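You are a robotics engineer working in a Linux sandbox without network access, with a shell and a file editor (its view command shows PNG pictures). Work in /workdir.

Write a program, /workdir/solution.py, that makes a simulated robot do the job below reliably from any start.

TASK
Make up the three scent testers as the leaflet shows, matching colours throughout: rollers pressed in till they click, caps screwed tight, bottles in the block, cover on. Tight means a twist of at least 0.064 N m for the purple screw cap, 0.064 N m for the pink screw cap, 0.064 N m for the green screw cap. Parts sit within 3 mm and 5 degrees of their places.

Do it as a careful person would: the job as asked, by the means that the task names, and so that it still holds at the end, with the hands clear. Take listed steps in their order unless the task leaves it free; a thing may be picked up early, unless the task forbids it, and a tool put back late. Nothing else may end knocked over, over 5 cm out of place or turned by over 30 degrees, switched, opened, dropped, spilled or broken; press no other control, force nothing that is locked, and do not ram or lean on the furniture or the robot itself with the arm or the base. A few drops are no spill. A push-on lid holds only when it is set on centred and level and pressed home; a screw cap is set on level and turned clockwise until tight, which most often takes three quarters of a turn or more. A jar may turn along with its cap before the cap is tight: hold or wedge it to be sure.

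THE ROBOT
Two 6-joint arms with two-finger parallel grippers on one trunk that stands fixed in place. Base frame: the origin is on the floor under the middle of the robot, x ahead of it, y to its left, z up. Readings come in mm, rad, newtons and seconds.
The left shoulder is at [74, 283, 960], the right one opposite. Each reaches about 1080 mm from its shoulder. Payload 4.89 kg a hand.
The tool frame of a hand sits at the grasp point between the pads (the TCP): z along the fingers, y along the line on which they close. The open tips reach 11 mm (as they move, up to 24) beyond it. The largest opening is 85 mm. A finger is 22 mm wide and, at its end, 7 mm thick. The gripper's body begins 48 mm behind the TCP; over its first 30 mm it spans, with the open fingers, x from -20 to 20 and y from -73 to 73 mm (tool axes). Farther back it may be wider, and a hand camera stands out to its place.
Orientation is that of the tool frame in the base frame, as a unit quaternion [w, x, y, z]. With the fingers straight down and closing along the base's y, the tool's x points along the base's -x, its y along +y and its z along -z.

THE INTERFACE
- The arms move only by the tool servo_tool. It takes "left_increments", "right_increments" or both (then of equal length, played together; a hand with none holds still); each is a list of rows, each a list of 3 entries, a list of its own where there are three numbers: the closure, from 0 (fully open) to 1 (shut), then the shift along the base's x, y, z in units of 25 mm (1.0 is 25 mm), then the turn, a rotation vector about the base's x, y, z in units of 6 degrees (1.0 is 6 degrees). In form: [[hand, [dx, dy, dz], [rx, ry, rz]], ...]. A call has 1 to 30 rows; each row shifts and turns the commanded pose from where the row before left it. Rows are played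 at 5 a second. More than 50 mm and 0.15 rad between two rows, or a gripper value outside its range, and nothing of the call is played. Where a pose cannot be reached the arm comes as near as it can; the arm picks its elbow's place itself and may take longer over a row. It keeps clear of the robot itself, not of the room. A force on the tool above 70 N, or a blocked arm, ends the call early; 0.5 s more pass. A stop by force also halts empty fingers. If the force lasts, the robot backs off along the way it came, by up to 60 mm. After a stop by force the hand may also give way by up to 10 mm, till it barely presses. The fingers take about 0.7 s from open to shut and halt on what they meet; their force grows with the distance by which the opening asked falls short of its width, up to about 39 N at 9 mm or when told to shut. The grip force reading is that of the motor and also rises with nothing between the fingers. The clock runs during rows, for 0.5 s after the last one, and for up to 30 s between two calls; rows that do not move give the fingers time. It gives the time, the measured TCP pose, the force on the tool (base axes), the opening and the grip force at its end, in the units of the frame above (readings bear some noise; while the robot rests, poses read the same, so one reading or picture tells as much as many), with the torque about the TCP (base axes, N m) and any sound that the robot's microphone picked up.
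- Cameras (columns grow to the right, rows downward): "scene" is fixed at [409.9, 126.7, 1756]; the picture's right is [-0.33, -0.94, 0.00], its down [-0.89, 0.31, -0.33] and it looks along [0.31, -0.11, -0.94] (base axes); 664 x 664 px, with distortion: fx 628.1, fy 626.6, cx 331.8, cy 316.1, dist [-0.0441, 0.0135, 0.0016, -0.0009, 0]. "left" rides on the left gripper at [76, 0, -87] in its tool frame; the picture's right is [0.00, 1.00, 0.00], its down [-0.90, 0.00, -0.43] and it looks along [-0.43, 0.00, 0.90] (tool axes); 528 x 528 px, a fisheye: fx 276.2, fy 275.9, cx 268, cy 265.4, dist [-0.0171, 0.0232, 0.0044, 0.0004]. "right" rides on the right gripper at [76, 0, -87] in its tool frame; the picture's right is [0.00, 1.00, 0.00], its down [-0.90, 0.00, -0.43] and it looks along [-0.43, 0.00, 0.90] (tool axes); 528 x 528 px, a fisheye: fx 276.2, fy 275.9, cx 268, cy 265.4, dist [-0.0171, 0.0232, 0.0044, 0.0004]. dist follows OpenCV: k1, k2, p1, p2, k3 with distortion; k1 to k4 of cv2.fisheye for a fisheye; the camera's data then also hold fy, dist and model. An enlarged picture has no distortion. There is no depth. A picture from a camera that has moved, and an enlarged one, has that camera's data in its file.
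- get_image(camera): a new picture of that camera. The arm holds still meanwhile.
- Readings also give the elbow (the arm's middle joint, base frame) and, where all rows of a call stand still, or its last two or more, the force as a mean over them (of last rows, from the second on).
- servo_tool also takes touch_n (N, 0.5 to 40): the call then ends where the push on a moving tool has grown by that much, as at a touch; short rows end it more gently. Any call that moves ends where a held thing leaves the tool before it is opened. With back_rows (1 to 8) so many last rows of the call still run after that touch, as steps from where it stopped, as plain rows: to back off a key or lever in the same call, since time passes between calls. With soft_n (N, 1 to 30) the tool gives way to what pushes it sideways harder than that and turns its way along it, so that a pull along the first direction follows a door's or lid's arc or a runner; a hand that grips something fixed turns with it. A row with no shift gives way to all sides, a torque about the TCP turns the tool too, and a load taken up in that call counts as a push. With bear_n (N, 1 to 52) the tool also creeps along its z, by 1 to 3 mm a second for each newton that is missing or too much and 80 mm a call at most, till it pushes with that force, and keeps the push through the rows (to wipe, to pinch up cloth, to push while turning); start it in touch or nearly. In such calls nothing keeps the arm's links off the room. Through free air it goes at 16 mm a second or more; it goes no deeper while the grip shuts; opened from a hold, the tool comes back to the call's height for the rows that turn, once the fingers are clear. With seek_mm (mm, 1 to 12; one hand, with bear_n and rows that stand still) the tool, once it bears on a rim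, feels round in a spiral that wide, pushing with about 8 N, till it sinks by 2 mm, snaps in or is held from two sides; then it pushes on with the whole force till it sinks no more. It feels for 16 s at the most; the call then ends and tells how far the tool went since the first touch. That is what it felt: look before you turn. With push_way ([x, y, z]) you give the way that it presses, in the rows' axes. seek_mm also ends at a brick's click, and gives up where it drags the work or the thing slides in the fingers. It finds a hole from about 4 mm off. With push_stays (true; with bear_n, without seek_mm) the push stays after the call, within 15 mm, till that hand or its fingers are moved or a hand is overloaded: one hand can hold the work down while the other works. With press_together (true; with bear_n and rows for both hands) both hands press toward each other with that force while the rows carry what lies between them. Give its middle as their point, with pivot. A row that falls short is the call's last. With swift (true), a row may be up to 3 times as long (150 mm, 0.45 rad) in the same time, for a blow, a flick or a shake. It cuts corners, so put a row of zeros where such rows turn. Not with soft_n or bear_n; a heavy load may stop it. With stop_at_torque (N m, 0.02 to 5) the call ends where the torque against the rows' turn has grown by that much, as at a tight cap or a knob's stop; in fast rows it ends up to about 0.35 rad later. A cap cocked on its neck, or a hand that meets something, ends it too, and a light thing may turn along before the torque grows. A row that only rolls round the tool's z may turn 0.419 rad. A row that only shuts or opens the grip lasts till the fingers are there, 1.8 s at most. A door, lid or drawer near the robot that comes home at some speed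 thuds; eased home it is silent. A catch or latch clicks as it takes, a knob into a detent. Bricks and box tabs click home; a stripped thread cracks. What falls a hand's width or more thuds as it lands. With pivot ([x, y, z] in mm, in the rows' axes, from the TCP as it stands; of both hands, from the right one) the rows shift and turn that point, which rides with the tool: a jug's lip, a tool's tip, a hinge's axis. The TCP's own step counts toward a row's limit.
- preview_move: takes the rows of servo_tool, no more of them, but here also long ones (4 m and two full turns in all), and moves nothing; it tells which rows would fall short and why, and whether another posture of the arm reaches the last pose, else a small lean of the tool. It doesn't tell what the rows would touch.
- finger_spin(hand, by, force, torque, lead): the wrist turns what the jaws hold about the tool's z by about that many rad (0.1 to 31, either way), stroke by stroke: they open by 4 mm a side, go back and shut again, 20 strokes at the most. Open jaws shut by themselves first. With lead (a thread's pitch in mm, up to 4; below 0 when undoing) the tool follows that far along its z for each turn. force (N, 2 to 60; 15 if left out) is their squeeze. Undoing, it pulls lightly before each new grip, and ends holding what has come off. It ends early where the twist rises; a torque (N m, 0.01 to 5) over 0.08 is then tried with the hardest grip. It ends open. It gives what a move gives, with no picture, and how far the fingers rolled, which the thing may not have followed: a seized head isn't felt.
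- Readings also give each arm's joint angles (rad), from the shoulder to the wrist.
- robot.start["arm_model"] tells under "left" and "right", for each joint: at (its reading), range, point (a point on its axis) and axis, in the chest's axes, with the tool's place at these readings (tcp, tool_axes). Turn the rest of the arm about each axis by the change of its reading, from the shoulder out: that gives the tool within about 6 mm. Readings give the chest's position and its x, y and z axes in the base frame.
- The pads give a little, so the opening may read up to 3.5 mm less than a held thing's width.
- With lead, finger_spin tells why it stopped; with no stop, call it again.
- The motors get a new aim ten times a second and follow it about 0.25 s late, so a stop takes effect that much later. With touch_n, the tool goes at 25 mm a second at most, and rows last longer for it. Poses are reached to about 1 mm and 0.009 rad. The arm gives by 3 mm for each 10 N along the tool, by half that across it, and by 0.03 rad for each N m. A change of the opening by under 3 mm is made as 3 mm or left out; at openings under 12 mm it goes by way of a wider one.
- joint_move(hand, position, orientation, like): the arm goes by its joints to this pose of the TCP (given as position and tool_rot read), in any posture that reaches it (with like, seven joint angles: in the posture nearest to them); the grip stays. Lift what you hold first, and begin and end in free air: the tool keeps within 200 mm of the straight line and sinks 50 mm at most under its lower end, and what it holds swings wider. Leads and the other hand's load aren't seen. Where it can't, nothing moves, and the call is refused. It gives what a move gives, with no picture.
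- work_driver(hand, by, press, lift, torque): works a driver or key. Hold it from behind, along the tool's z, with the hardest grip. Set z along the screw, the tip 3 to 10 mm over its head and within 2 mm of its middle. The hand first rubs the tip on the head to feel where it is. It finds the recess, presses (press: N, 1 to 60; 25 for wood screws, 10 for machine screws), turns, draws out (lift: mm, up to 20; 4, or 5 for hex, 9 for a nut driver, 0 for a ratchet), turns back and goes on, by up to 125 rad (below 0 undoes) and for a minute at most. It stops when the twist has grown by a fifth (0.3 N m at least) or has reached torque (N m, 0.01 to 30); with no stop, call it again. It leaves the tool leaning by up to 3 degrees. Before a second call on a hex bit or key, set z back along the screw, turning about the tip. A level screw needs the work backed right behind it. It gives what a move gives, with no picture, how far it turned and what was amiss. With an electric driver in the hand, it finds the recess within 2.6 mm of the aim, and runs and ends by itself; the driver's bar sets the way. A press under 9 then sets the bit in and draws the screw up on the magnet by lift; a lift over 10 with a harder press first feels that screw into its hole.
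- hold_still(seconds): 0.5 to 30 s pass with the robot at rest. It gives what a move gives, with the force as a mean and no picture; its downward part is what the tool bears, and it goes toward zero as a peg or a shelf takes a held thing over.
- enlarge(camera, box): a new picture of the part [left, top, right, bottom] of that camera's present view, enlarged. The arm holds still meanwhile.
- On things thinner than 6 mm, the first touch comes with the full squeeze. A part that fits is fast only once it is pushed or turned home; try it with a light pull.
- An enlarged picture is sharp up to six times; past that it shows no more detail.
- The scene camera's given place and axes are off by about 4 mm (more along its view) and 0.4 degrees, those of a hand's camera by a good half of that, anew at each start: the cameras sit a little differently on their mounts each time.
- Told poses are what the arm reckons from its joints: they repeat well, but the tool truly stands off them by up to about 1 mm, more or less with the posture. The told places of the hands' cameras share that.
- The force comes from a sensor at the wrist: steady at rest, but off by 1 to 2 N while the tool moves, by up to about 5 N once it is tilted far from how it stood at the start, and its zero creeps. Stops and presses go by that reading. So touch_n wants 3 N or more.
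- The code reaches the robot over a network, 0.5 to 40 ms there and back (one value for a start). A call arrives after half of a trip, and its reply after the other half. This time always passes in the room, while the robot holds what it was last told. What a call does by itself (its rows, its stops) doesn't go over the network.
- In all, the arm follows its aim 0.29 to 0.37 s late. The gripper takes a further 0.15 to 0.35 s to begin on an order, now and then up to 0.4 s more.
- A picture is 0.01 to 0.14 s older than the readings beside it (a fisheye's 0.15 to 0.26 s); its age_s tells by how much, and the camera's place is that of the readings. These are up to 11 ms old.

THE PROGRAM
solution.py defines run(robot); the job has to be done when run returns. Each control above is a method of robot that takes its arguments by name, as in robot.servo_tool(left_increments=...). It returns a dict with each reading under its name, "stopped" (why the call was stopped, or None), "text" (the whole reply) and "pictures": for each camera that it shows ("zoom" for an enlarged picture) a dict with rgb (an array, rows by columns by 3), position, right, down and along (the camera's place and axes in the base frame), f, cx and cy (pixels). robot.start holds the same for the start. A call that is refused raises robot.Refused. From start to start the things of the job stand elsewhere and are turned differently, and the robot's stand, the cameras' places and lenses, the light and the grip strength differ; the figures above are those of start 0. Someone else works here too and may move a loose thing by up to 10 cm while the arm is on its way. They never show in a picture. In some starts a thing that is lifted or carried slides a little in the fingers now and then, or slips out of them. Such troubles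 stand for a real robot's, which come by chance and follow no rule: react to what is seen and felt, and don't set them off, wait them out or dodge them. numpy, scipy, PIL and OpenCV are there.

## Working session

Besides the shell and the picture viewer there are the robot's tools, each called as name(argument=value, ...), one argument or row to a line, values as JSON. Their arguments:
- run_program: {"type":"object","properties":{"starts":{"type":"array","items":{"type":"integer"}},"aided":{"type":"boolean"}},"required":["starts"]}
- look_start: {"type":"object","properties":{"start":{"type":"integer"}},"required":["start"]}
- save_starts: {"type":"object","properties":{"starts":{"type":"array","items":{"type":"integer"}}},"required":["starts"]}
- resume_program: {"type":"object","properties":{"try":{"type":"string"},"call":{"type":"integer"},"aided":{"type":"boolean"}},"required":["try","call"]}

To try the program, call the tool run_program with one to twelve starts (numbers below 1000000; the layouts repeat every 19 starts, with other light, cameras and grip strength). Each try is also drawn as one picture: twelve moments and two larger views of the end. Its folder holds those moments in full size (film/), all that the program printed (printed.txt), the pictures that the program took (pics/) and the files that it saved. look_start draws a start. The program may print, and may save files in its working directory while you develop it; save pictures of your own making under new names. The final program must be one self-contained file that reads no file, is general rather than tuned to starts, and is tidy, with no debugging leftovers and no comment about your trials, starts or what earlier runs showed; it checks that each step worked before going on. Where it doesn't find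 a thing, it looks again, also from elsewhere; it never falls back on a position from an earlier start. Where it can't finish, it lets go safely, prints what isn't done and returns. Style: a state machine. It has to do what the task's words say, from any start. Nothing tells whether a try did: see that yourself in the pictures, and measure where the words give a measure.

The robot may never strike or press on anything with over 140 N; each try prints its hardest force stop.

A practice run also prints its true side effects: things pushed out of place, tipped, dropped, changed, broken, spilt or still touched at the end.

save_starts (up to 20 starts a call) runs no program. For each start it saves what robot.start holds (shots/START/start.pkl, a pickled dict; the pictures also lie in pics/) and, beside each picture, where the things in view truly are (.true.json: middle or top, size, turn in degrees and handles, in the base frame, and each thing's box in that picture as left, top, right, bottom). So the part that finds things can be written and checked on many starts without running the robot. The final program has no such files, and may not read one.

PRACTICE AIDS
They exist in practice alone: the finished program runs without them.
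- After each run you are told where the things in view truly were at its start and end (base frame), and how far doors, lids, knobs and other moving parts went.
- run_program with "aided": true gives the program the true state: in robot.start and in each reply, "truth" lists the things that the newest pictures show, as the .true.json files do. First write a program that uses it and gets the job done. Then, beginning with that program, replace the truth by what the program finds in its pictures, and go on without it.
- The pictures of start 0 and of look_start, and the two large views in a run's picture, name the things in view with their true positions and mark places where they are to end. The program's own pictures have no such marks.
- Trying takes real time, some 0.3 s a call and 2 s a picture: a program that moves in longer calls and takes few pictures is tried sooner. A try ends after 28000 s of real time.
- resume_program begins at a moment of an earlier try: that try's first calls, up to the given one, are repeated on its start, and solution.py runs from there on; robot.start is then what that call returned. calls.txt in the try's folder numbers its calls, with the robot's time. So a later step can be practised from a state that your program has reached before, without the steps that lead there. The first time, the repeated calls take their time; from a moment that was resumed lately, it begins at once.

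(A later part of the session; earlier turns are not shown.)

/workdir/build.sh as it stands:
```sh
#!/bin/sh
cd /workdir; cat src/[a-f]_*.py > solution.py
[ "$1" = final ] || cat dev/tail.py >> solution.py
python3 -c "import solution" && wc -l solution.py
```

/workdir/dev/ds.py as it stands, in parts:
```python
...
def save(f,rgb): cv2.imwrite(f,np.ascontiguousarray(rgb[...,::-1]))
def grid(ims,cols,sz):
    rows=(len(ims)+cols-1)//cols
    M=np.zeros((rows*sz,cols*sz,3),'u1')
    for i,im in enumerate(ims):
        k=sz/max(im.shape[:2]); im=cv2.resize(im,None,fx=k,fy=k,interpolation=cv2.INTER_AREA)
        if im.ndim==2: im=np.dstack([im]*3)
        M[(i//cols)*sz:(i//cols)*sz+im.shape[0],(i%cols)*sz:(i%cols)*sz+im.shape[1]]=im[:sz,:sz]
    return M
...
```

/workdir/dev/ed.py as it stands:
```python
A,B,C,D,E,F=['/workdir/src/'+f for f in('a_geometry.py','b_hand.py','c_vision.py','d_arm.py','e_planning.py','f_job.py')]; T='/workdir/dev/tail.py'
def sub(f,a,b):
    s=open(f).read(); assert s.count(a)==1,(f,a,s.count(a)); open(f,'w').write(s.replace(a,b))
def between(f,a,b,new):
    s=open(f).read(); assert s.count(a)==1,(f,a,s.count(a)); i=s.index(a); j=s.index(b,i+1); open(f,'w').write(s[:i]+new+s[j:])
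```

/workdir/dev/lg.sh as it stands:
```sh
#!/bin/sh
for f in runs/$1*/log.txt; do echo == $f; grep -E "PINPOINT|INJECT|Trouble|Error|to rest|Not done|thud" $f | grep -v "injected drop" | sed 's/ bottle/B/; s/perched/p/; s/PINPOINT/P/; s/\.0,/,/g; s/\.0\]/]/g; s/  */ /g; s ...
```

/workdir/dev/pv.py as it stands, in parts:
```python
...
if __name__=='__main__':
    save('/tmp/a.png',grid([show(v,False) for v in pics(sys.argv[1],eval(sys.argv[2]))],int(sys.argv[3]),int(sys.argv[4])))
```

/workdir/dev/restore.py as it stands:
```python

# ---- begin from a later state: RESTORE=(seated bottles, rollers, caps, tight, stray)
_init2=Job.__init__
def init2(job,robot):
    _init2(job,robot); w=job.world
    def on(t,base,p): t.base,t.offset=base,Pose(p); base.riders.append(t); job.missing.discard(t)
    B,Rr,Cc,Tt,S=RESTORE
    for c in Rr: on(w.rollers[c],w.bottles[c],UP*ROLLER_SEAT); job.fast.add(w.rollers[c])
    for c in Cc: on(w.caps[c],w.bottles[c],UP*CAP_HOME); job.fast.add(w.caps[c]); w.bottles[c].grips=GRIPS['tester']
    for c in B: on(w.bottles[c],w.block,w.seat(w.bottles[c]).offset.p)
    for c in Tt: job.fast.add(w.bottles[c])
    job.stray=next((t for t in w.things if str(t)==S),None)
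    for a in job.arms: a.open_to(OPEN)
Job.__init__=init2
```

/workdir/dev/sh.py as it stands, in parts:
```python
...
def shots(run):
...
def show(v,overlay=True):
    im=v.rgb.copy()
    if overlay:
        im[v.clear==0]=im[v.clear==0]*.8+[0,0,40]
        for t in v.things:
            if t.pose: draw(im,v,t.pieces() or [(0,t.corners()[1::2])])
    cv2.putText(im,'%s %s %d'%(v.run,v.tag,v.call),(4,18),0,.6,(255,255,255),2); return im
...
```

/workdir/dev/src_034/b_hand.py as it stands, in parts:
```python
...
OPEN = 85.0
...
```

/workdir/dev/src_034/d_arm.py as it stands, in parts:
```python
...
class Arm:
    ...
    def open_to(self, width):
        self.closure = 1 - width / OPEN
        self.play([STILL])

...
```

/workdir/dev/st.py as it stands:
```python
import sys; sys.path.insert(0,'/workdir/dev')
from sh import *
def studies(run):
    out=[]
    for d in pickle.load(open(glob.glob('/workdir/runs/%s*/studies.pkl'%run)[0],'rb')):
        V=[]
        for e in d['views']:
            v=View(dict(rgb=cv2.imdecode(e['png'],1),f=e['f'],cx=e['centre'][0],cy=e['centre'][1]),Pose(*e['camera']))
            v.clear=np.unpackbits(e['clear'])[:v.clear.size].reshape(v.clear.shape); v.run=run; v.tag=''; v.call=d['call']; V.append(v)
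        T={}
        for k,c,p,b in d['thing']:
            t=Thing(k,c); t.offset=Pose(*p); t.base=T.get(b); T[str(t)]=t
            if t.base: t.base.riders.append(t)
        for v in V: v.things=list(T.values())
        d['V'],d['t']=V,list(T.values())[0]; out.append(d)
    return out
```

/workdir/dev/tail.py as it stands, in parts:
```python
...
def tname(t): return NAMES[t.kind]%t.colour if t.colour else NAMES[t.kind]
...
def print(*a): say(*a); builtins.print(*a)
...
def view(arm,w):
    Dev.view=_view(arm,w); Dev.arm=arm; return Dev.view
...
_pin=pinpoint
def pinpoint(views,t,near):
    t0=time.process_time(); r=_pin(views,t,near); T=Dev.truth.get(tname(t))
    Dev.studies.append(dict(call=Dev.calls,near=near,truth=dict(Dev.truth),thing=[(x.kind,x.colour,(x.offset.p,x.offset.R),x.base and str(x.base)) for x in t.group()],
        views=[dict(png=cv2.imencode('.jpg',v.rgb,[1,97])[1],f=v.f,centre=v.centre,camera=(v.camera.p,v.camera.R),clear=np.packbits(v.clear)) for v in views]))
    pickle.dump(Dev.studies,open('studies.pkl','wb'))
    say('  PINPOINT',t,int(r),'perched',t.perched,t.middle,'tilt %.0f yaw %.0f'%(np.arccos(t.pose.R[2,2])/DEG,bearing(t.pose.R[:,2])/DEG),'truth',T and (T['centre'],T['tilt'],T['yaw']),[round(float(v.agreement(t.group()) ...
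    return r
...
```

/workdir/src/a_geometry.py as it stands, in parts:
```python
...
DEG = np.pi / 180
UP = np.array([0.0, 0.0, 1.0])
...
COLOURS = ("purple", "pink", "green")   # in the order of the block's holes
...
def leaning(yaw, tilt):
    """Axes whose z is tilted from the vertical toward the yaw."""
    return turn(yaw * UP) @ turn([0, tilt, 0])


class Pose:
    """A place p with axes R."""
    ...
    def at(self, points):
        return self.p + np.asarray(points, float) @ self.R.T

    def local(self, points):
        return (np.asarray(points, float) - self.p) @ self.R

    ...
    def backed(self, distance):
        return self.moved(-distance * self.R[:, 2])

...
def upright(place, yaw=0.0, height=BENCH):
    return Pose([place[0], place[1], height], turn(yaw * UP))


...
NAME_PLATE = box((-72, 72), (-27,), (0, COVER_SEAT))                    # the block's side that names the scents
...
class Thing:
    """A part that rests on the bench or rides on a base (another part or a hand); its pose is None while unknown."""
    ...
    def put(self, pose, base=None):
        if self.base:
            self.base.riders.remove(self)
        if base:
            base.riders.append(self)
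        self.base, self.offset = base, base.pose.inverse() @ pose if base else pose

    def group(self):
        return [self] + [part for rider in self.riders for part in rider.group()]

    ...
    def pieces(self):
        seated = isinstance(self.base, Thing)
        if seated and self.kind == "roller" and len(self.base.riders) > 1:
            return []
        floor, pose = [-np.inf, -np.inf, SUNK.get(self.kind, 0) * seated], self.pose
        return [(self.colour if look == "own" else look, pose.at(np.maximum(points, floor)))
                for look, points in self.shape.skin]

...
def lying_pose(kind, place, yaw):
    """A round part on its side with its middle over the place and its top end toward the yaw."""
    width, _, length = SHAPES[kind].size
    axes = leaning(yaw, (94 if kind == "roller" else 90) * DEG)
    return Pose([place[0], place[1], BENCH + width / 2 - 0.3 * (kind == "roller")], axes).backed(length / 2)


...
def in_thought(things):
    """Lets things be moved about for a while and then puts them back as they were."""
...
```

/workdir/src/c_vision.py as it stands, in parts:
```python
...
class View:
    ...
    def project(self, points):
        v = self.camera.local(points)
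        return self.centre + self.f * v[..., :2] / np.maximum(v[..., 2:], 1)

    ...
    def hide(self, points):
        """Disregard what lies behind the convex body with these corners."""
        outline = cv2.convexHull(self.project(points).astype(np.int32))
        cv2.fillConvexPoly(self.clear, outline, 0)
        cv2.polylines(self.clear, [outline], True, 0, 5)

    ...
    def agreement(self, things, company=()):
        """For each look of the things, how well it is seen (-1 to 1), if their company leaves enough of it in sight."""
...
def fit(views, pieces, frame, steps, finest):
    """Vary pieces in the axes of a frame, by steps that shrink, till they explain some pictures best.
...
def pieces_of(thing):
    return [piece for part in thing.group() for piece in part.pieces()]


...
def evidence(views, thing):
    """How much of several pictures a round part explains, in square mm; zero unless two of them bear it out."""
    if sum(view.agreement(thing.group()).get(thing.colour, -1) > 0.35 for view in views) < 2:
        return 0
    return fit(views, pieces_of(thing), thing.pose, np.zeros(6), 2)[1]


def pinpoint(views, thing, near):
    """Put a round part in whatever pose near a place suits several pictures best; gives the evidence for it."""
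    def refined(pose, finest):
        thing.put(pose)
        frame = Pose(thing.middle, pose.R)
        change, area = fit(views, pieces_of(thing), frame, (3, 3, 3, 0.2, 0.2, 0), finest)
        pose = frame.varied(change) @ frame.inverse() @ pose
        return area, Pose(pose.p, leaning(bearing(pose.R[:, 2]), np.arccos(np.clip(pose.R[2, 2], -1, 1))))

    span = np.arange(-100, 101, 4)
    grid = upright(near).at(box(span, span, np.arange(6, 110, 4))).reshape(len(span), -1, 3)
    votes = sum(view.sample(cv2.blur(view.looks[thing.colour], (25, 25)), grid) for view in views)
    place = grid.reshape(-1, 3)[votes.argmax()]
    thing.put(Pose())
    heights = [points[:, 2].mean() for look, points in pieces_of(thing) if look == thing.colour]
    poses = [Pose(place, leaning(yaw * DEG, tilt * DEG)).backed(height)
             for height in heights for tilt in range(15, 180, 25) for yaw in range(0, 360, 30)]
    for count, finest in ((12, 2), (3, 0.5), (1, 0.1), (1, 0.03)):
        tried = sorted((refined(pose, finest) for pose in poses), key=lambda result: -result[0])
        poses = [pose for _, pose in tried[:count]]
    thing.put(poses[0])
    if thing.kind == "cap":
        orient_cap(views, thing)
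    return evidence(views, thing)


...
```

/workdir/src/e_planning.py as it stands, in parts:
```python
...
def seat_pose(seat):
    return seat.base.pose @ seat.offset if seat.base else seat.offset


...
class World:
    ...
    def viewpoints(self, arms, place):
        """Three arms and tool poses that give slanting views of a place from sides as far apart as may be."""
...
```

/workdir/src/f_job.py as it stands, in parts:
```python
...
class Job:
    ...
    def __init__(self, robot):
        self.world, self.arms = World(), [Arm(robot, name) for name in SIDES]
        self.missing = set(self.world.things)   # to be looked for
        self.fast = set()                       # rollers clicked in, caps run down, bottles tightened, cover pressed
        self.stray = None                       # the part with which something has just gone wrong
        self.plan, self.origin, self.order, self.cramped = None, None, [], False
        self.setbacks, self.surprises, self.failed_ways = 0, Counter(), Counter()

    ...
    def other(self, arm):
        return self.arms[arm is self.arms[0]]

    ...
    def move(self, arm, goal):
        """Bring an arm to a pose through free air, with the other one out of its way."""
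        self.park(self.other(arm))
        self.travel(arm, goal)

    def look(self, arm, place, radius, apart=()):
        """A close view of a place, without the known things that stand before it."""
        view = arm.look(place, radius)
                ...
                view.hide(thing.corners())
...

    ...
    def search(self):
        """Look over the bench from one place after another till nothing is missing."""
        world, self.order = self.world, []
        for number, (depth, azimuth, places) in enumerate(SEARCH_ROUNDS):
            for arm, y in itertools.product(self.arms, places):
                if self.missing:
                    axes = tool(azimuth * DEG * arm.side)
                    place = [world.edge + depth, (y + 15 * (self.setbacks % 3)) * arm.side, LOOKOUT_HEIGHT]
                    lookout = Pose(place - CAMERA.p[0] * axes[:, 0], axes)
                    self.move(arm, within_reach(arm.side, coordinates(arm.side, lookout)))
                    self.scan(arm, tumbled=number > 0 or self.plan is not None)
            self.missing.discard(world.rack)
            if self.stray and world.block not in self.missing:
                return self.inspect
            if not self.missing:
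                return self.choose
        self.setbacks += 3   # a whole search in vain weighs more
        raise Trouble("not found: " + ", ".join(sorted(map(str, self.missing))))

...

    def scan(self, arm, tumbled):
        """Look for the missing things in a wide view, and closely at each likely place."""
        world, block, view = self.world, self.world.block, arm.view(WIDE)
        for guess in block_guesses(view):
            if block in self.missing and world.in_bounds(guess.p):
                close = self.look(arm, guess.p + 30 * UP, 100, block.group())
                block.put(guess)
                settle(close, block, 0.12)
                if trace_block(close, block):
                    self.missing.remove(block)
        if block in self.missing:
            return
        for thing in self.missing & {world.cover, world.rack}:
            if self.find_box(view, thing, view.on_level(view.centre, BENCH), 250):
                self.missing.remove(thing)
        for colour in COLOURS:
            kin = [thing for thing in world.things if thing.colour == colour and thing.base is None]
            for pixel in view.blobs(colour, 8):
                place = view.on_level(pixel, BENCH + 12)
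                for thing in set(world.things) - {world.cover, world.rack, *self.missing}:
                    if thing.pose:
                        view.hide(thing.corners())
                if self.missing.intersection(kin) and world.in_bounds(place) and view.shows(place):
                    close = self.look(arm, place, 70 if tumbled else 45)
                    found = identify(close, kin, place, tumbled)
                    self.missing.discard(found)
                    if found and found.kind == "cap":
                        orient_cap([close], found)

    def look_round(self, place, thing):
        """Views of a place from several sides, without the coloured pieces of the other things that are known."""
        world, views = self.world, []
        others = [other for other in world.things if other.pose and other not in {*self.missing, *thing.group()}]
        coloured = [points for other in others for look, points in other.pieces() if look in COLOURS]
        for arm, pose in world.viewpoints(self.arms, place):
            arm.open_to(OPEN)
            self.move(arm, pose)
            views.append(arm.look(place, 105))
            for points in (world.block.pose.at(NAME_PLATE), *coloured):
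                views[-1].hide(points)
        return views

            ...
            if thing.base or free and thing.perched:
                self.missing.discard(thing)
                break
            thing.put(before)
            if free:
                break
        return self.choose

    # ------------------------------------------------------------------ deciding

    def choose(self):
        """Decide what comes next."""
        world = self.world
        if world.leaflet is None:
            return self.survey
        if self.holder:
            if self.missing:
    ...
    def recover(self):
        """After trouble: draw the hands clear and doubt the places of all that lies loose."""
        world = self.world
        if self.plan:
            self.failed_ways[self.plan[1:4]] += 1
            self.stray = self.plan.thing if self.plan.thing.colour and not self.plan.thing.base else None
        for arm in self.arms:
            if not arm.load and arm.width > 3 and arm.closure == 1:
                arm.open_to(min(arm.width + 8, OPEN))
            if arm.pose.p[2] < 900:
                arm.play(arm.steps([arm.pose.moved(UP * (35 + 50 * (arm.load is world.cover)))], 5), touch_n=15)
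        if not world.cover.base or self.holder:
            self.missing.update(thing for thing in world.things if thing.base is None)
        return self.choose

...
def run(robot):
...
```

run_program(
  starts=[47,52],
  aided=true,
)

```text
start 47: the program ran to its end; ended at 1146 s after 656 calls; force stops 0; side effects: none; picture: runs/041_start47/film.png
truly, at the start (base frame, mm): tester block middle [825.0, 130.0, 765.0], turned 99.0 degrees; purple tester bottle middle [748.0, -22.0, 779.0], turned -177.0 degrees; pink tester bottle middle [794.0, -2.0, 779.0], turned 65.0 degrees; green tester bottle middle [858.0, -51.0, 779.0], turned -45.0 degrees; clear cover middle [771.0, 272.0, 789.0], turned 20.0 degrees; purple roller middle [747.0, -89.0, 757.0], turned -44.0 degrees; purple screw cap middle [727.0, -299.0, 761.0], turned -111.0 degrees; pink roller middle [705.0, -404.0, 757.0], turned -47.0 degrees; pink screw cap middle [799.0, -68.0, 761.0], turned 27.0 degrees; green roller middle [679.0, -231.0, 757.0], turned -95.0 degrees; green screw cap middle [712.0, 51.0, 761.0], turned 47.0 degrees; roller rack middle [850.0, -240.0, 756.0], turned -90.0 degrees
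truly, at the end (base frame, mm): tester block middle [826.0, 128.0, 765.0], turned 98.0 degrees; purple tester bottle middle [832.0, 87.0, 787.0], turned 59.0 degrees; pink tester bottle middle [826.0, 129.0, 787.0], turned -85.0 degrees; green tester bottle middle [819.0, 170.0, 787.0], turned 78.0 degrees; clear cover middle [827.0, 128.0, 805.0], turned -82.0 degrees; purple roller middle [832.0, 87.0, 820.0], turned 148.0 degrees; purple screw cap middle [832.0, 87.0, 820.0], turned -14.0 degrees; pink roller middle [826.0, 129.0, 820.0], turned -112.0 degrees; pink screw cap middle [826.0, 129.0, 820.0], turned -37.0 degrees; green roller middle [819.0, 170.0, 820.0], turned -83.0 degrees; green screw cap middle [819.0, 170.0, 820.0], turned 123.0 degrees
The three testers are made up.

start 52: the program ran to its end; ended at 5006 s after 2886 calls; force stops 1, the hardest at 70 N; side effects: none; picture: runs/041_start52/film.png
truly, at the start (base frame, mm): tester block middle [824.0, -66.0, 765.0], turned 108.0 degrees; purple tester bottle middle [733.0, 116.0, 779.0], turned 173.0 degrees; pink tester bottle middle [842.0, 261.0, 779.0], turned 64.0 degrees; green tester bottle middle [740.0, 260.0, 779.0], turned 143.0 degrees; clear cover middle [825.0, 121.0, 789.0], turned -123.0 degrees; purple roller middle [691.0, -176.0, 757.0], turned 95.0 degrees; purple screw cap middle [770.0, -274.0, 761.0], turned 48.0 degrees; pink roller middle [703.0, -108.0, 757.0], turned 14.0 degrees; pink screw cap middle [734.0, -439.0, 761.0], turned 179.0 degrees; green roller middle [680.0, -302.0, 757.0], turned 87.0 degrees; green screw cap middle [731.0, -359.0, 761.0], turned -57.0 degrees; roller rack middle [850.0, -290.0, 756.0], turned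 -90.0 degrees
truly, at the end (base frame, mm): tester block middle [830.0, -61.0, 765.0], turned 110.0 degrees; purple tester bottle middle [844.0, -101.0, 787.0], turned 152.0 degrees; pink tester bottle middle [714.0, -174.0, 763.0], turned -129.0 degrees; green tester bottle middle [816.0, -22.0, 787.0], turned 127.0 degrees; clear cover middle [825.0, 121.0, 789.0], turned -123.0 degrees; purple roller middle [685.0, -177.0, 757.0], turned 177.0 degrees; purple screw cap middle [770.0, -274.0, 761.0], turned 48.0 degrees; pink roller middle [727.0, -105.0, 757.0], turned 105.0 degrees; pink screw cap middle [734.0, -439.0, 761.0], turned 179.0 degrees; green roller middle [816.0, -22.0, 820.0], turned -80.0 degrees; green screw cap middle [731.0, -359.0, 761.0], turned -57.0 degrees
truly, parts that move: spray button slides from 0 (shut) to 4 (open) mm: -0 at the start, -0 to -0 on the way, -0 at the end
Trouble: the block is not where it was
Trouble: the block is not where it was
Trouble: the block is not where it was
Trouble: the block is not where it was
Trouble: the block is not where it was
Trouble: the block is not where it was
Trouble: the block is not where it was
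Trouble: the block is not where it was
Trouble: the block is not where it was
Trouble: the block is not where it was
Trouble: the fingers shut to 0 mm on the pink roller
Trouble: the block is not where it was
Trouble: the block is not where it was
Trouble: the block is not where it was
Trouble: the block is not where it was
Trouble: the block is not where it was
Trouble: the block is not where it was
Trouble: the block is not where it was
Trouble: the block is not where it was
Trouble: the block is not where it was
Trouble: the block is not where it was
Trouble: the block is not where it was
Trouble: the block is not where it was
Trouble: the block is not where it was
Trouble: the pink roller slipped out of the fingers
Trouble: the block is not where it was
Trouble: the block is not where it was
Trouble: the block is not where it was
Trouble: the block is not where it was
Trouble: the block is not where it was
Trouble: the block is not where it was
Trouble: the block is not where it was
Trouble: the block is not where it was
Trouble: the block is not where it was
Trouble: the block is not where it was
Trouble: the block is not where it was
Trouble: the block is not where it was
Trouble: the block is not where it was
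Trouble: the block is not where it was
Trouble: the block is not where it was
Trouble: the block is not where it was
Trouble: the block is not where it was
Trouble: the block is not where it was
Trouble: the block is not where it was
Trouble: the block is not where it was
Trouble: the block is not where it was
Trouble: the block is not where it was
Trouble: the block is not where it was
Trouble: the block is not where it was
Trouble: the block is not where it was
Trouble: the block is not where it was
Trouble: the block is not where it was
Trouble: the block is not where it was
Trouble: the block is not where it was
Trouble: the block is not where it was
Trouble: the block is not where it was
Trouble: the block is not where it was
Trouble: the block is not where it was
Not done: cover, purple bottle, pink bottle, green bottle, purple roller, pink roller, purple cap, pink cap, green cap
```

```bash
cd /workdir && dev/lg.sh 041 30 | grep -v INJECT | sed 's/ yaw [-0-9]*//'
```

```text
== runs/041_start47/log.txt
#145 P green roller 368 p True [819.6 175. 822.6] tilt 36 truth ([820, 175, 823], 32, -62.0) [0.83, 0.68, 0.78]
#145 FETCH green roller left 20 50 
#237 P pink roller 172 p True [825.8 129.1 822.5] tilt 160 truth ([825, 129, 821], 0, -71.0) [0.59, -9, 0.91]
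#237 FETCH pink roller left 106 32 
#259 FETCH pink roller left 84 43 
#354 P seat 250
#354 P purple roller 228 p True [830.2 87.4 820.4] tilt 4 truth ([830, 87, 821], 0, -101.0) [0.71, 0.72, -9]
#364 FETCH pink cap left 90 44 
== runs/041_start52/log.txt
#153 P seat 260
#153 P green roller 284 p True [810.8 -26.2 820.9] tilt 3 truth ([811, -26, 821], 0, -79.0) [0.67, 0.68, 0.65]
#167 FETCH pink roller left 84 44 
#233 P pink roller 211 p True [826.7 -65.8 818.9] tilt 113 truth ([821, -64, 822], 25, -51.0) [0.37, 0.73, -9]
#236 FETCH pink roller right -68 34 
#271 Trouble: the block is not where it was
#303 FETCH pink roller left -94 35 
#335 Trouble: the block is not where it was
#379 Trouble: the block is not where it was
#426 Trouble: the block is not where it was
#470 Trouble: the block is not where it was
#518 Trouble: the block is not where it was
#566 Trouble: the block is not where it was
#612 Trouble: the block is not where it was
#659 Trouble: the block is not where it was
#707 Trouble: the block is not where it was
#749 Trouble: the fingers shut to 0 mm on the pink roller
#779 P pink roller 427 p False [ 800.5 -115.9 756.7] tilt 93 truth ([800, -115, 757], 94, -165.0) [0.84, 0.65, 0.82]
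#782 FETCH pink roller right 76 endwise7 34 
#814 Trouble: the block is not where it was
#860 Trouble: the block is not where it was
#904 Trouble: the block is not where it was
#950 Trouble: the block is not where it was
#995 Trouble: the block is not where it was
#1042 Trouble: the block is not where it was
#1089 Trouble: the block is not where it was
#1136 Trouble: the block is not where it was
#1184 Trouble: the block is not where it was
```

```bash
cd /workdir && awk '{split($2,a,"#"); if (a[2]>=233 && a[2]<=305) print}' runs/041_start52/log.txt | sed 's/np.float..//g' | cut -c1-190 | head -30; grep -n "70\b.*N\|force" runs/041_start52/log.txt | head -3 | cut -c1-260; python3 - <<'E'
import sys; sys.path.insert(0,'/workdir/dev')
from st import *
S=studies('041_start52')+studies('041_start47')+studies('039_start42')
ims=[]
def crop(v,t):
    u,w=v.project(t.middle).astype(int); r=int(v.f*30/np.linalg.norm(t.middle-v.camera.p)); im=np.pad(show(v,True),((r,r),(r,r),(0,0)))[w:w+2*r,u:u+2*r]
    im=cv2.resize(im,(240,240),interpolation=cv2.INTER_CUBIC); cv2.putText(im,'%s %d'%(v.run[-2:],v.call),(4,18),0,.6,(255,255,255),2); return im
for d in S:
    if (d['V'][0].run[-2:],d['call']) in (('52',233),('47',145),('47',237),('42',534),('42',888),('42',748)): ims+=[crop(v,d['t']) for v in d['V']]
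save('/tmp/a.png',grid(ims[:18],6,200))
E
```

```text
 394 #233   PINPOINT pink roller 211 perched True [826.7 -65.8 818.9] tilt 113 yaw 135 truth ([821.0, -64.0, 822.0], 25, -51.0) [0.37, 0.73, -9.0] 1s
 403 #236 searched; missing []
 403 #236        rack err [-3.1 -0.9  0.5] -3 tilt 0
 403 #236        pink roller err [ 5.7 -1.8 -3.1] -174 tilt 25
 403 #236        pink cap err [-0.2 -0.8  0.5] -180 tilt 90
 403 #236        green cap err [ 1.  -1.6  0.5] -179 tilt 90
 403 #236 FETCH pink roller right -68  34 to rest [728. -35. 750.]
 425 #245   grasp 14.3 [-0.1  0.2  0.4]
 426 #247   lifted err [ 3.9 -1.1 -3.2] 172 tilt 12 tool [-0.1  0.4 -5.2] w 14.3 F [ 0.  -1.3 -2. ]
 435 #250   held err [ 5.3  1.2 -2.2] 0 tilt 108 tool [-0.1  0.7 -5.8] w 14.3 F [-2.1 -1.  -3.6]
 440 #253    !! ['touch'] [704.8, -42.9, 773.1] [-1.5, -1.2, -3.4]
 440 #253   lowered [-0.3  0.4 -5.3] F [-1.5 -1.2 -3.4]
 443 #256 FETCH pink roller right 0  26 
 449 #259    ** truth moved pink roller [723.0, -36.0, 778.0] -> [721.0, -31.0, 757.0] -57.0 94
 449 #259   hover pink roller err [0.5 0.5 0.2] -94 tilt 94 {'pi': 0.95, 'pa': 0.79} 
 449 #259 FETCH pink roller right 78  19 
 452 #262   hover pink roller err [0.8 0.4 0.2] -95 tilt 94 {'pi': 0.94, 'pa': 0.78} 
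 459 #267   grasp 14.0 [-0.4  0.5  1. ]
 461 #269   lifted err [-0.2  0.8 -0.6] -94 tilt 94 tool [ 0.  -0.8 -0.6] w 14.0 F [ 0.1 -0.4 -0.9]
 467 #271   block [824.1 -67.2] 107.8 z -0.0 err [-5.9 -6.2 -0. ] -2 -1.00
 467 #271 Trouble: the block is not where it was
 470 #274   lifted err [-0.3  0.4 -0.8] 0 tilt 0 tool [ 0.7  0.1 -0.6] w 14.0 F [-3.3  1.5 -3.7]
 482 #277   held err [0.1 0.1 0.3] -93 tilt 94 tool [0.  0.1 0.4] w 14.0 F [0.3 1.4 0.4]
 486 #280    !! ['touch'] [740.9, -0.3, 778.0] [0.3, 1.0, 1.3]
 486 #280   lowered [-0.2 -0.3 -0.1] F [0.3 1.  1.3]
 524 #303 searched; missing []
 524 #303        purple roller err [ 0.9 -0.1  0.2] -87 tilt 94
 524 #303        pink roller err [0.  1.  0.2] -93 tilt 94
 524 #303        pink cap err [-15.3 261.    0.5] 142 tilt 90
 524 #303        green cap err [ 0.9 -1.9  0.5] -179 tilt 90
973:4968 #2870    !! ['stops so far: 1, the hardest at 70 N', 'stopped in row 1 (right hand): the force on the tool passed its limit at 70 N (the readings are from after the stop); the commanded pose is now the measured one'] [706.7, -70.0, 777.6] [-2.4, 1.4, 
975:4969 #2871    !! ['stops so far: 1, the hardest at 70 N'] [706.6, -69.9, 809.8] [-2.5, 2.0, 1.3]
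977:4976 #2873    !! ['stops so far: 1, the hardest at 70 N'] [748.4, -133.1, 837.1] [-2.0, 0.8, 0.1]
```

View /tmp/a.png

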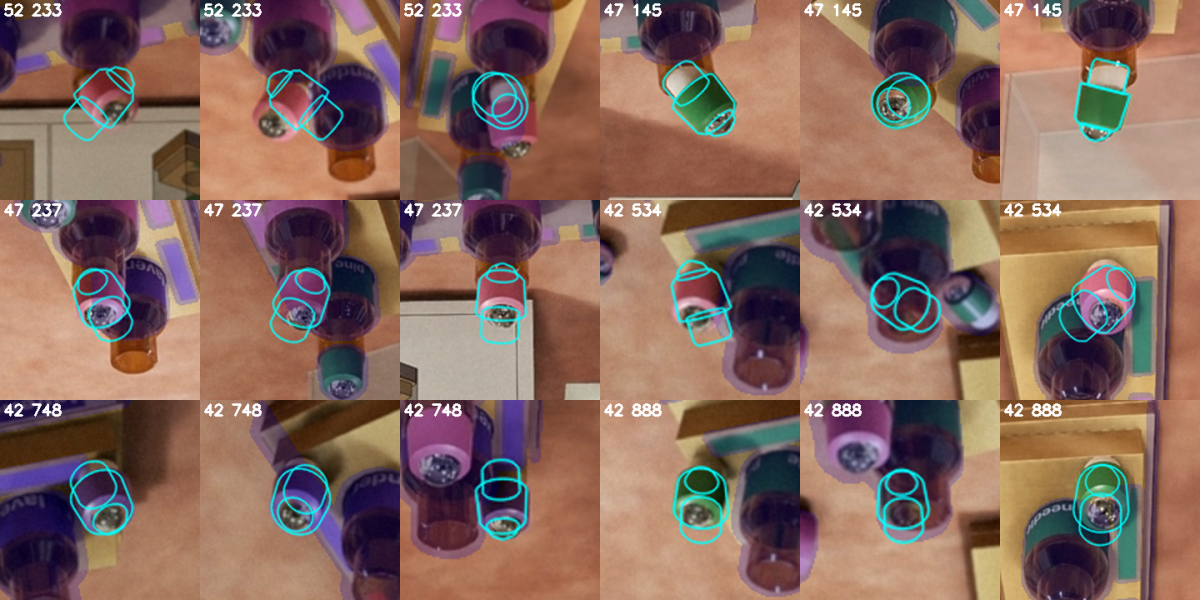

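```bash
cd /workdir && python3 - <<'E'
import sys; sys.path.insert(0,'/workdir/dev')
from st import *
S=[v for v in shots('041_start52') if v.call<=340 and v.call>=240]
for v in S:
    T=v.truth.get('pink tester bottle'); print(v.call,v.tag,T and (T['centre'],T['tilt']))
save('/tmp/a.png',grid([show(v,v.tag=='block') for v in S if v.call in(247,250,271,335)],4,300))
E
sed -n '965,973p' runs/041_start52/log.txt | cut -c1-150
```

```text
247 lifted ([766.0, -110.0, 763.0], 90)
250 held ([714.0, -174.0, 763.0], 90)
259 loose ([714.0, -174.0, 763.0], 90)
262 loose ([714.0, -174.0, 763.0], 90)
269 lifted ([714.0, -174.0, 763.0], 90)
271 block ([714.0, -174.0, 763.0], 90)
274 lifted ([714.0, -174.0, 763.0], 90)
277 held ([714.0, -174.0, 763.0], 90)
306 loose ([714.0, -174.0, 763.0], 90)
313 lifted ([714.0, -174.0, 763.0], 90)
315 held ([714.0, -174.0, 763.0], 90)
325 loose ([714.0, -174.0, 763.0], 90)
332 lifted ([714.0, -174.0, 763.0], 90)
335 block ([714.0, -174.0, 763.0], 90)
338 lifted ([714.0, -174.0, 763.0], 90)
340 held ([714.0, -174.0, 763.0], 90)
4948 #2861 searched; missing []
4948 #2861        rack err [-3.7 -2.2  0.5] -3 tilt 0
4948 #2861        purple roller err [ 0.7 -0.1  0.2] -87 tilt 94
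4948 #2861        pink roller err [1.  0.  0.2] -105 tilt 94
4948 #2861        pink cap err [-16.1 261.5   0.5] 145 tilt 90
4948 #2861        green cap err [ 0.5 -1.5  0.5] 180 tilt 90
4948 #2861 FETCH pink roller right 74  7 
4961 #2865   hover pink roller err [ 0.6 -0.1  0.2] -105 tilt 94 {'pi': 0.95, 'pa': 0.77} 
4968 #2870    !! ['stops so far: 1, the hardest at 70 N', 'stopped in row 1 (right hand): the force on the tool passed its limit at 70 N (the readings
```

View /tmp/a.png

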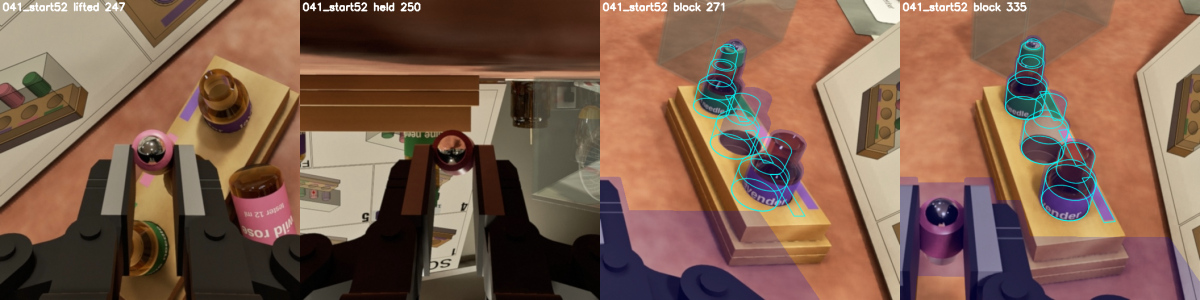

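```bash
cd /workdir && python3 - <<'E'
exec(open('/workdir/dev/ed.py').read())
sub(C,'''def pinpoint(views, thing, near):
    """Put a round part in whatever pose near a place suits several pictures best; gives the evidence for it."""''','''def pinpoint(views, thing, near, company):
    """Put a round part in whatever pose near a place suits several pictures best; gives the evidence for it."""''')
sub(C,'''        change, area = fit(views, pieces_of(thing), frame, (3, 3, 3, 0.2, 0.2, 0), finest)''','''        pieces = [(look or "pale", points) for look, points in pieces_of(thing)]   # a roller's ball is pale too
        change, area = fit(views, pieces, frame, (3, 3, 3, 0.2, 0.2, 0), finest)''')
sub(C,'''    thing.put(Pose())
    heights''','''    for view, (_, points) in itertools.product(views, [piece for other in company for piece in other.pieces()]):
        if view.camera.local(points.mean(0))[2] < view.camera.local(place)[2] - 8:
            view.hide(points)
    thing.put(Pose())
    heights''')
between(F,'    def look_round(self','    # ------------------------------------------------------------------ deciding','''    def look_round(self, place, masks):
        """Views of a place from several sides, in which some convex bodies are disregarded."""
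        views = []
        for arm, pose in self.world.viewpoints(self.arms, place):
            arm.open_to(OPEN)
            self.move(arm, pose)
            views.append(arm.look(place, 105))
            for points in masks:
                views[-1].hide(points)
        return views

    def inspect(self):
        """See whether a stray part has come to rest on its seat, or on or against something else."""
        world, thing = self.world, self.strays.pop()
        seat, before = world.seat(thing), thing.pose
        company = [other for other in world.things if other.pose and other not in {*self.missing, *thing.group()}]
        alike = [points for other in company for look, points in other.pieces() if look == thing.colour]
        supports = [thing] * (thing not in self.missing) + [world.block, world.rack, world.cover]
        for place in [upright(support.middle).at(35 * UP) for support in supports if support.pose]:
            views, seated = self.look_round(place, [world.block.pose.at(NAME_PLATE), *alike]), 0
            if len(views) < 2:
                continue
            free = pinpoint(views, thing, place, company)
            if seat.base in world.block.group():
                with in_thought([thing, seat.base]):
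                    thing.put(seat_pose(seat), seat.base)
                    seated = evidence(views, thing)
            if seated > 0.85 * free:
                thing.put(seat_pose(seat), seat.base)
            if thing.base or free and thing.perched:
                self.missing.discard(thing)
                break
            thing.put(before)
            if free:
                break
        return self.choose

''')
sub(F,'''        self.stray = None                       # the part with which something has just gone wrong
''','''        self.strays = set()                     # round parts that may have come to rest in any pose
''')
sub(F,'''            if self.stray and world.block not in self.missing:
                return self.inspect
            if not self.missing:''','''            if not self.missing or self.strays and world.block not in self.missing:''')
sub(F,'''        if self.missing:
            return self.search
''','''        if self.strays and world.block not in self.missing:
            return self.inspect
        if self.missing:
            return self.search
''')
sub(F,'''            self.stray = self.plan.thing if self.plan.thing.colour and not self.plan.thing.base else None
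''','''            if self.plan.thing.colour and not self.plan.thing.base:
                self.strays.add(self.plan.thing)
''')
sub(F,'''                    self.missing.remove(block)
''','''                    self.missing.remove(block)
                    self.check_bottles(close)
''')
sub(F,'''    def scan(self''','''    def check_bottles(self, view):
        """Doubt each bottle that should be in the block but whose colour does not show there."""
        company = self.world.block.group()
        for bottle in set(company).intersection(self.world.bottles.values()):
            if view.agreement(bottle.group(), company).get(bottle.colour, 0) < -0.5:
                bottle.put(None)
                self.missing.add(bottle)
                self.strays.add(bottle)

    def scan(self''')
sub(T,'def pinpoint(views,t,near):','def pinpoint(views,t,near,co):')
sub(T,'r=_pin(views,t,near)','r=_pin(views,t,near,co)')
sub('/workdir/dev/restore.py',"job.stray=next((t for t in w.things if str(t)==S),None)","job.strays={t for t in w.things if str(t)==S}")
E
./build.sh; awk 'length>120' src/*.py; cat > dev/st2.py <<'E'
import sys; sys.path.insert(0,'/workdir/dev')
from st import *
for run in sys.argv[1:]:
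  for d in studies(run):
    t=d['t']; T=d['truth'].get(tname(t))
    if not T or np.linalg.norm((np.array(T['centre'])-d['near'])[:2])>90 or d['call']>1400: continue
    B=d['truth']['tester block']; blk=Thing('block'); blk.put(upright(B['centre'],B['yaw']*DEG)); co=[blk]
    for c in COLOURS:
        for k in('bottle','roller','cap'):
            o=Thing(k,c); U=d['truth'].get(tname(o))
            if not U or any(str(o)==str(x) for x in t.group()): continue
            if U['tilt']<3: o.put(Pose(np.array(U['centre'])-UP*o.shape.size[2]/2),blk if U['centre'][2]>783 else None)
            elif abs(U['tilt']-92)<4: o.put(lying_pose(k,U['centre'],0 if k!='bottle' else U['yaw']*DEG))
            else: continue
            co.append(o)
    for v in d['V']:
        v.clear[:]=1; v.hide(blk.pose.at(NAME_PLATE))
        for o in co:
            for l,P in o.pieces():
                if l==t.colour: v.hide(P)
    r=pinpoint(d['V'],t,d['near'],co); e=np.linalg.norm(t.middle-T['centre']); tilt=np.arccos(t.pose.R[2,2])/DEG
    if e>2.5 or abs(tilt-T['tilt'])>7 or not r: print(run,d['call'],t,int(r),'err %.1f tilt %.0f/%.0f z %.0f'%(e,tilt,T['tilt'],T['centre'][2]))
    else: print('.',end='')
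E
OMP_NUM_THREADS=1 python3 dev/st2.py 038 039_start42 040_start47 040_start50 041_start47 041_start52 2>&1 | tail -30
```

```text
1935 solution.py
................038 1207 green cap 2182 err 0.5 tilt 78/90 z 762
........039_start42 534 pink roller 109 err 2.3 tilt 166/0 z 792
..039_start42 748 purple roller 203 err 1.6 tilt 10/0 z 792
.039_start42 888 green roller 116 err 98.2 tilt 32/0 z 792
..040_start47 85 green bottle 0 err 4.7 tilt 14/0 z 787
040_start47 131 pink bottle 0 err 3.3 tilt 15/0 z 787
040_start47 176 purple bottle 0 err 3.4 tilt 11/0 z 787
...040_start50 125 purple bottle 0 err 4.6 tilt 14/0 z 787
040_start50 188 pink bottle 0 err 4.0 tilt 12/0 z 787
040_start50 239 green bottle 0 err 2.5 tilt 7/0 z 787
........040_start50 953 green bottle 2126 err 2.8 tilt 5/0 z 787
..041_start47 354 purple roller 198 err 9.0 tilt 79/0 z 821
.041_start52 233 pink roller 174 err 4.1 tilt 149/25 z 822
..
```

```bash
cd /workdir && python3 - <<'E'
exec(open('/workdir/dev/ed.py').read())
sub(C,'''    poses = [Pose(place, leaning(yaw * DEG, tilt * DEG)).backed(height)
             for height in heights for tilt in range(15, 180, 25) for yaw in range(0, 360, 30)]''','''    tilts = range(15, 100 if thing.kind == "roller" else 180, 25)   # a roller does not stay on its ball
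    poses = [Pose(place, leaning(yaw * DEG, tilt * DEG)).backed(height)
             for height in heights for tilt in tilts for yaw in range(0, 360, 30)]''')
E
OMP_NUM_THREADS=1 python3 dev/st2.py 039_start42 040_start47 040_start50 041_start47 041_start52 2>&1 | grep roller; python3 - <<'E'
import sys; sys.path.insert(0,'/workdir/dev')
from st import *
d=[d for d in studies('039_start42') if d['call']==888][0]
print({k:(v['centre'],v['tilt']) for k,v in d['truth'].items() if 'green' in k or 'block' in k}, d['near'])
save('/tmp/a.png',grid([show(v,False) for v in d['V']],3,400))
E
```

```text
.........039_start42 748 purple roller 203 err 1.6 tilt 11/0 z 792
.039_start42 888 green roller 104 err 98.7 tilt 119/0 z 792
..041_start47 354 purple roller 198 err 9.0 tilt 79/0 z 821
{'tester block': ([857.0, -36.0, 765.0], 0), 'green tester bottle': ([867.0, -77.0, 787.0], 0), 'green roller': ([861.0, -100.0, 792.0], 0), 'green screw cap': ([772.0, -109.0, 762.0], 90)} [856.8 -35.8 765. ]
```

View /tmp/a.png

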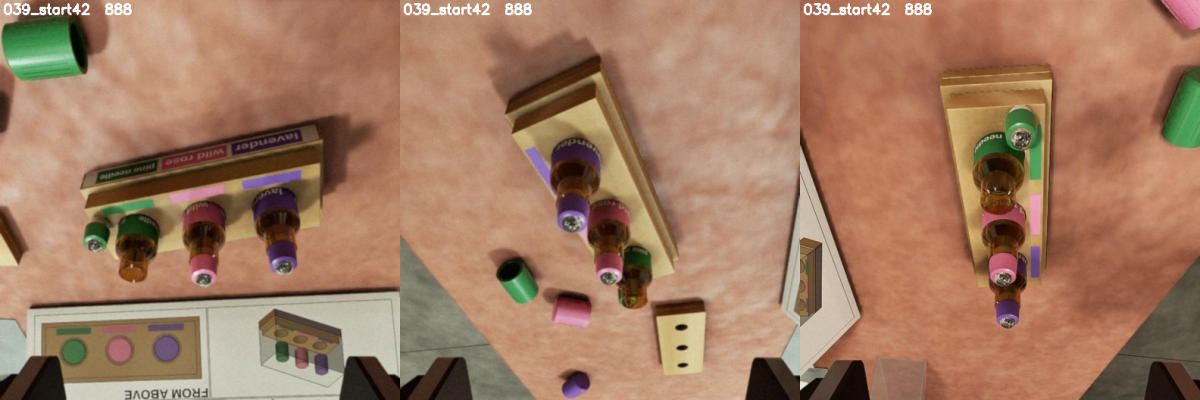

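```bash
cd /workdir && wc -l src/*.py && cat build.sh && cat dev/lg.sh && cat dev/inject3.py | head -80
```

```text
  279 src/a_geometry.py
   92 src/b_hand.py
  426 src/c_vision.py
  126 src/d_arm.py
  373 src/e_planning.py
  516 src/f_job.py
 1812 total
#!/bin/sh
cd /workdir; cat src/[a-f]_*.py > solution.py
[ "$1" = final ] || cat dev/tail.py >> solution.py
python3 -c "import solution" && wc -l solution.py
#!/bin/sh
for f in runs/$1*/log.txt; do echo == $f; grep -E "PINPOINT|INJECT|Trouble|Error|to rest|Not done|thud" $f | grep -v "injected drop" | sed 's/ bottle/B/; s/perched/p/; s/PINPOINT/P/; s/\.0,/,/g; s/\.0\]/]/g; s/  */ /g; s/ [0-9]*s$//; s/^ *[0-9]* //; s/to rest.*//' | cut -c1-140 | head -${2:-50}; done

# ---- fault injection: let parts fall over the block or the rack
SETBACKS=60
RNG=np.random.default_rng(SEED); COUNT=Counter()
_deliver=Job.deliver
def deliver(job):
    arm=job.holder; t=arm.load; w=job.world; key='tester' if t.grips is GRIPS['tester'] else t.kind
    if not job.plan.seat.base or COUNT[t,key]>=TIMES.get(key,0): return _deliver(job)
    COUNT[t,key]+=1; grip,seat=job.plan.grip,job.plan.seat
    _,spin=w.best_placing(arm,t,grip,seat); goal=spun(seat_pose(seat),spin)@t.offset.inverse()
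    job.sight_block(arm,goal); goal=spun(seat_pose(seat),spin)@t.offset.inverse(); foot=seat_pose(seat).p; room=Clearance(w,arm)
    for k in range(300):
        if t.kind=='bottle': p=upright(foot+heading(RNG.uniform(0,7))*RNG.choice(OFFS)).at(UP*RNG.uniform(*HIGH))
        elif SEATED: p=foot+heading(RNG.uniform(0,7))*RNG.uniform(0,3)+UP*(seat.depth+RNG.uniform(-2,6))
        elif RNG.random()<.35 and w.rack.pose: p=w.rack.pose.at([RNG.uniform(-60,60),RNG.uniform(-20,20),RNG.uniform(20,30)])
        else: p=w.block.pose.at([RNG.uniform(-70,70),RNG.uniform(-28,28),RNG.uniform(34,50+k/5)])
        G=goal.moved(p-foot)
        if room.gap(G,arm.width+10,arm.held())>(-20 if t.kind=='bottle' or SEATED else 2): break
    say('INJECT',t,key,w.block.pose.local(p))
    job.move(arm,G.lifted_to(goal.p[2]+seat.depth+14)); arm.feel(G,5)
    t.put(None); arm.open_to(arm.width+9); arm.open_to(arm.width); arm.rise(60)
    raise Trouble('injected drop')
Job.deliver=deliver

_adopt=Job.adopt
def adopt(job,plans,t):
    COUNT['noway']=0 if plans else COUNT['noway']+1
    if COUNT['noway']>1: job.setbacks=999
    return _adopt(job,plans,t)
Job.adopt=adopt

def print(*a):
    say(*a)
    if 'not found' in a[0]:
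        COUNT['nf']+=1
        if COUNT['nf']>1: Dev.job.setbacks=999
    if 'injected' not in a[0]: builtins.print(*a)
```

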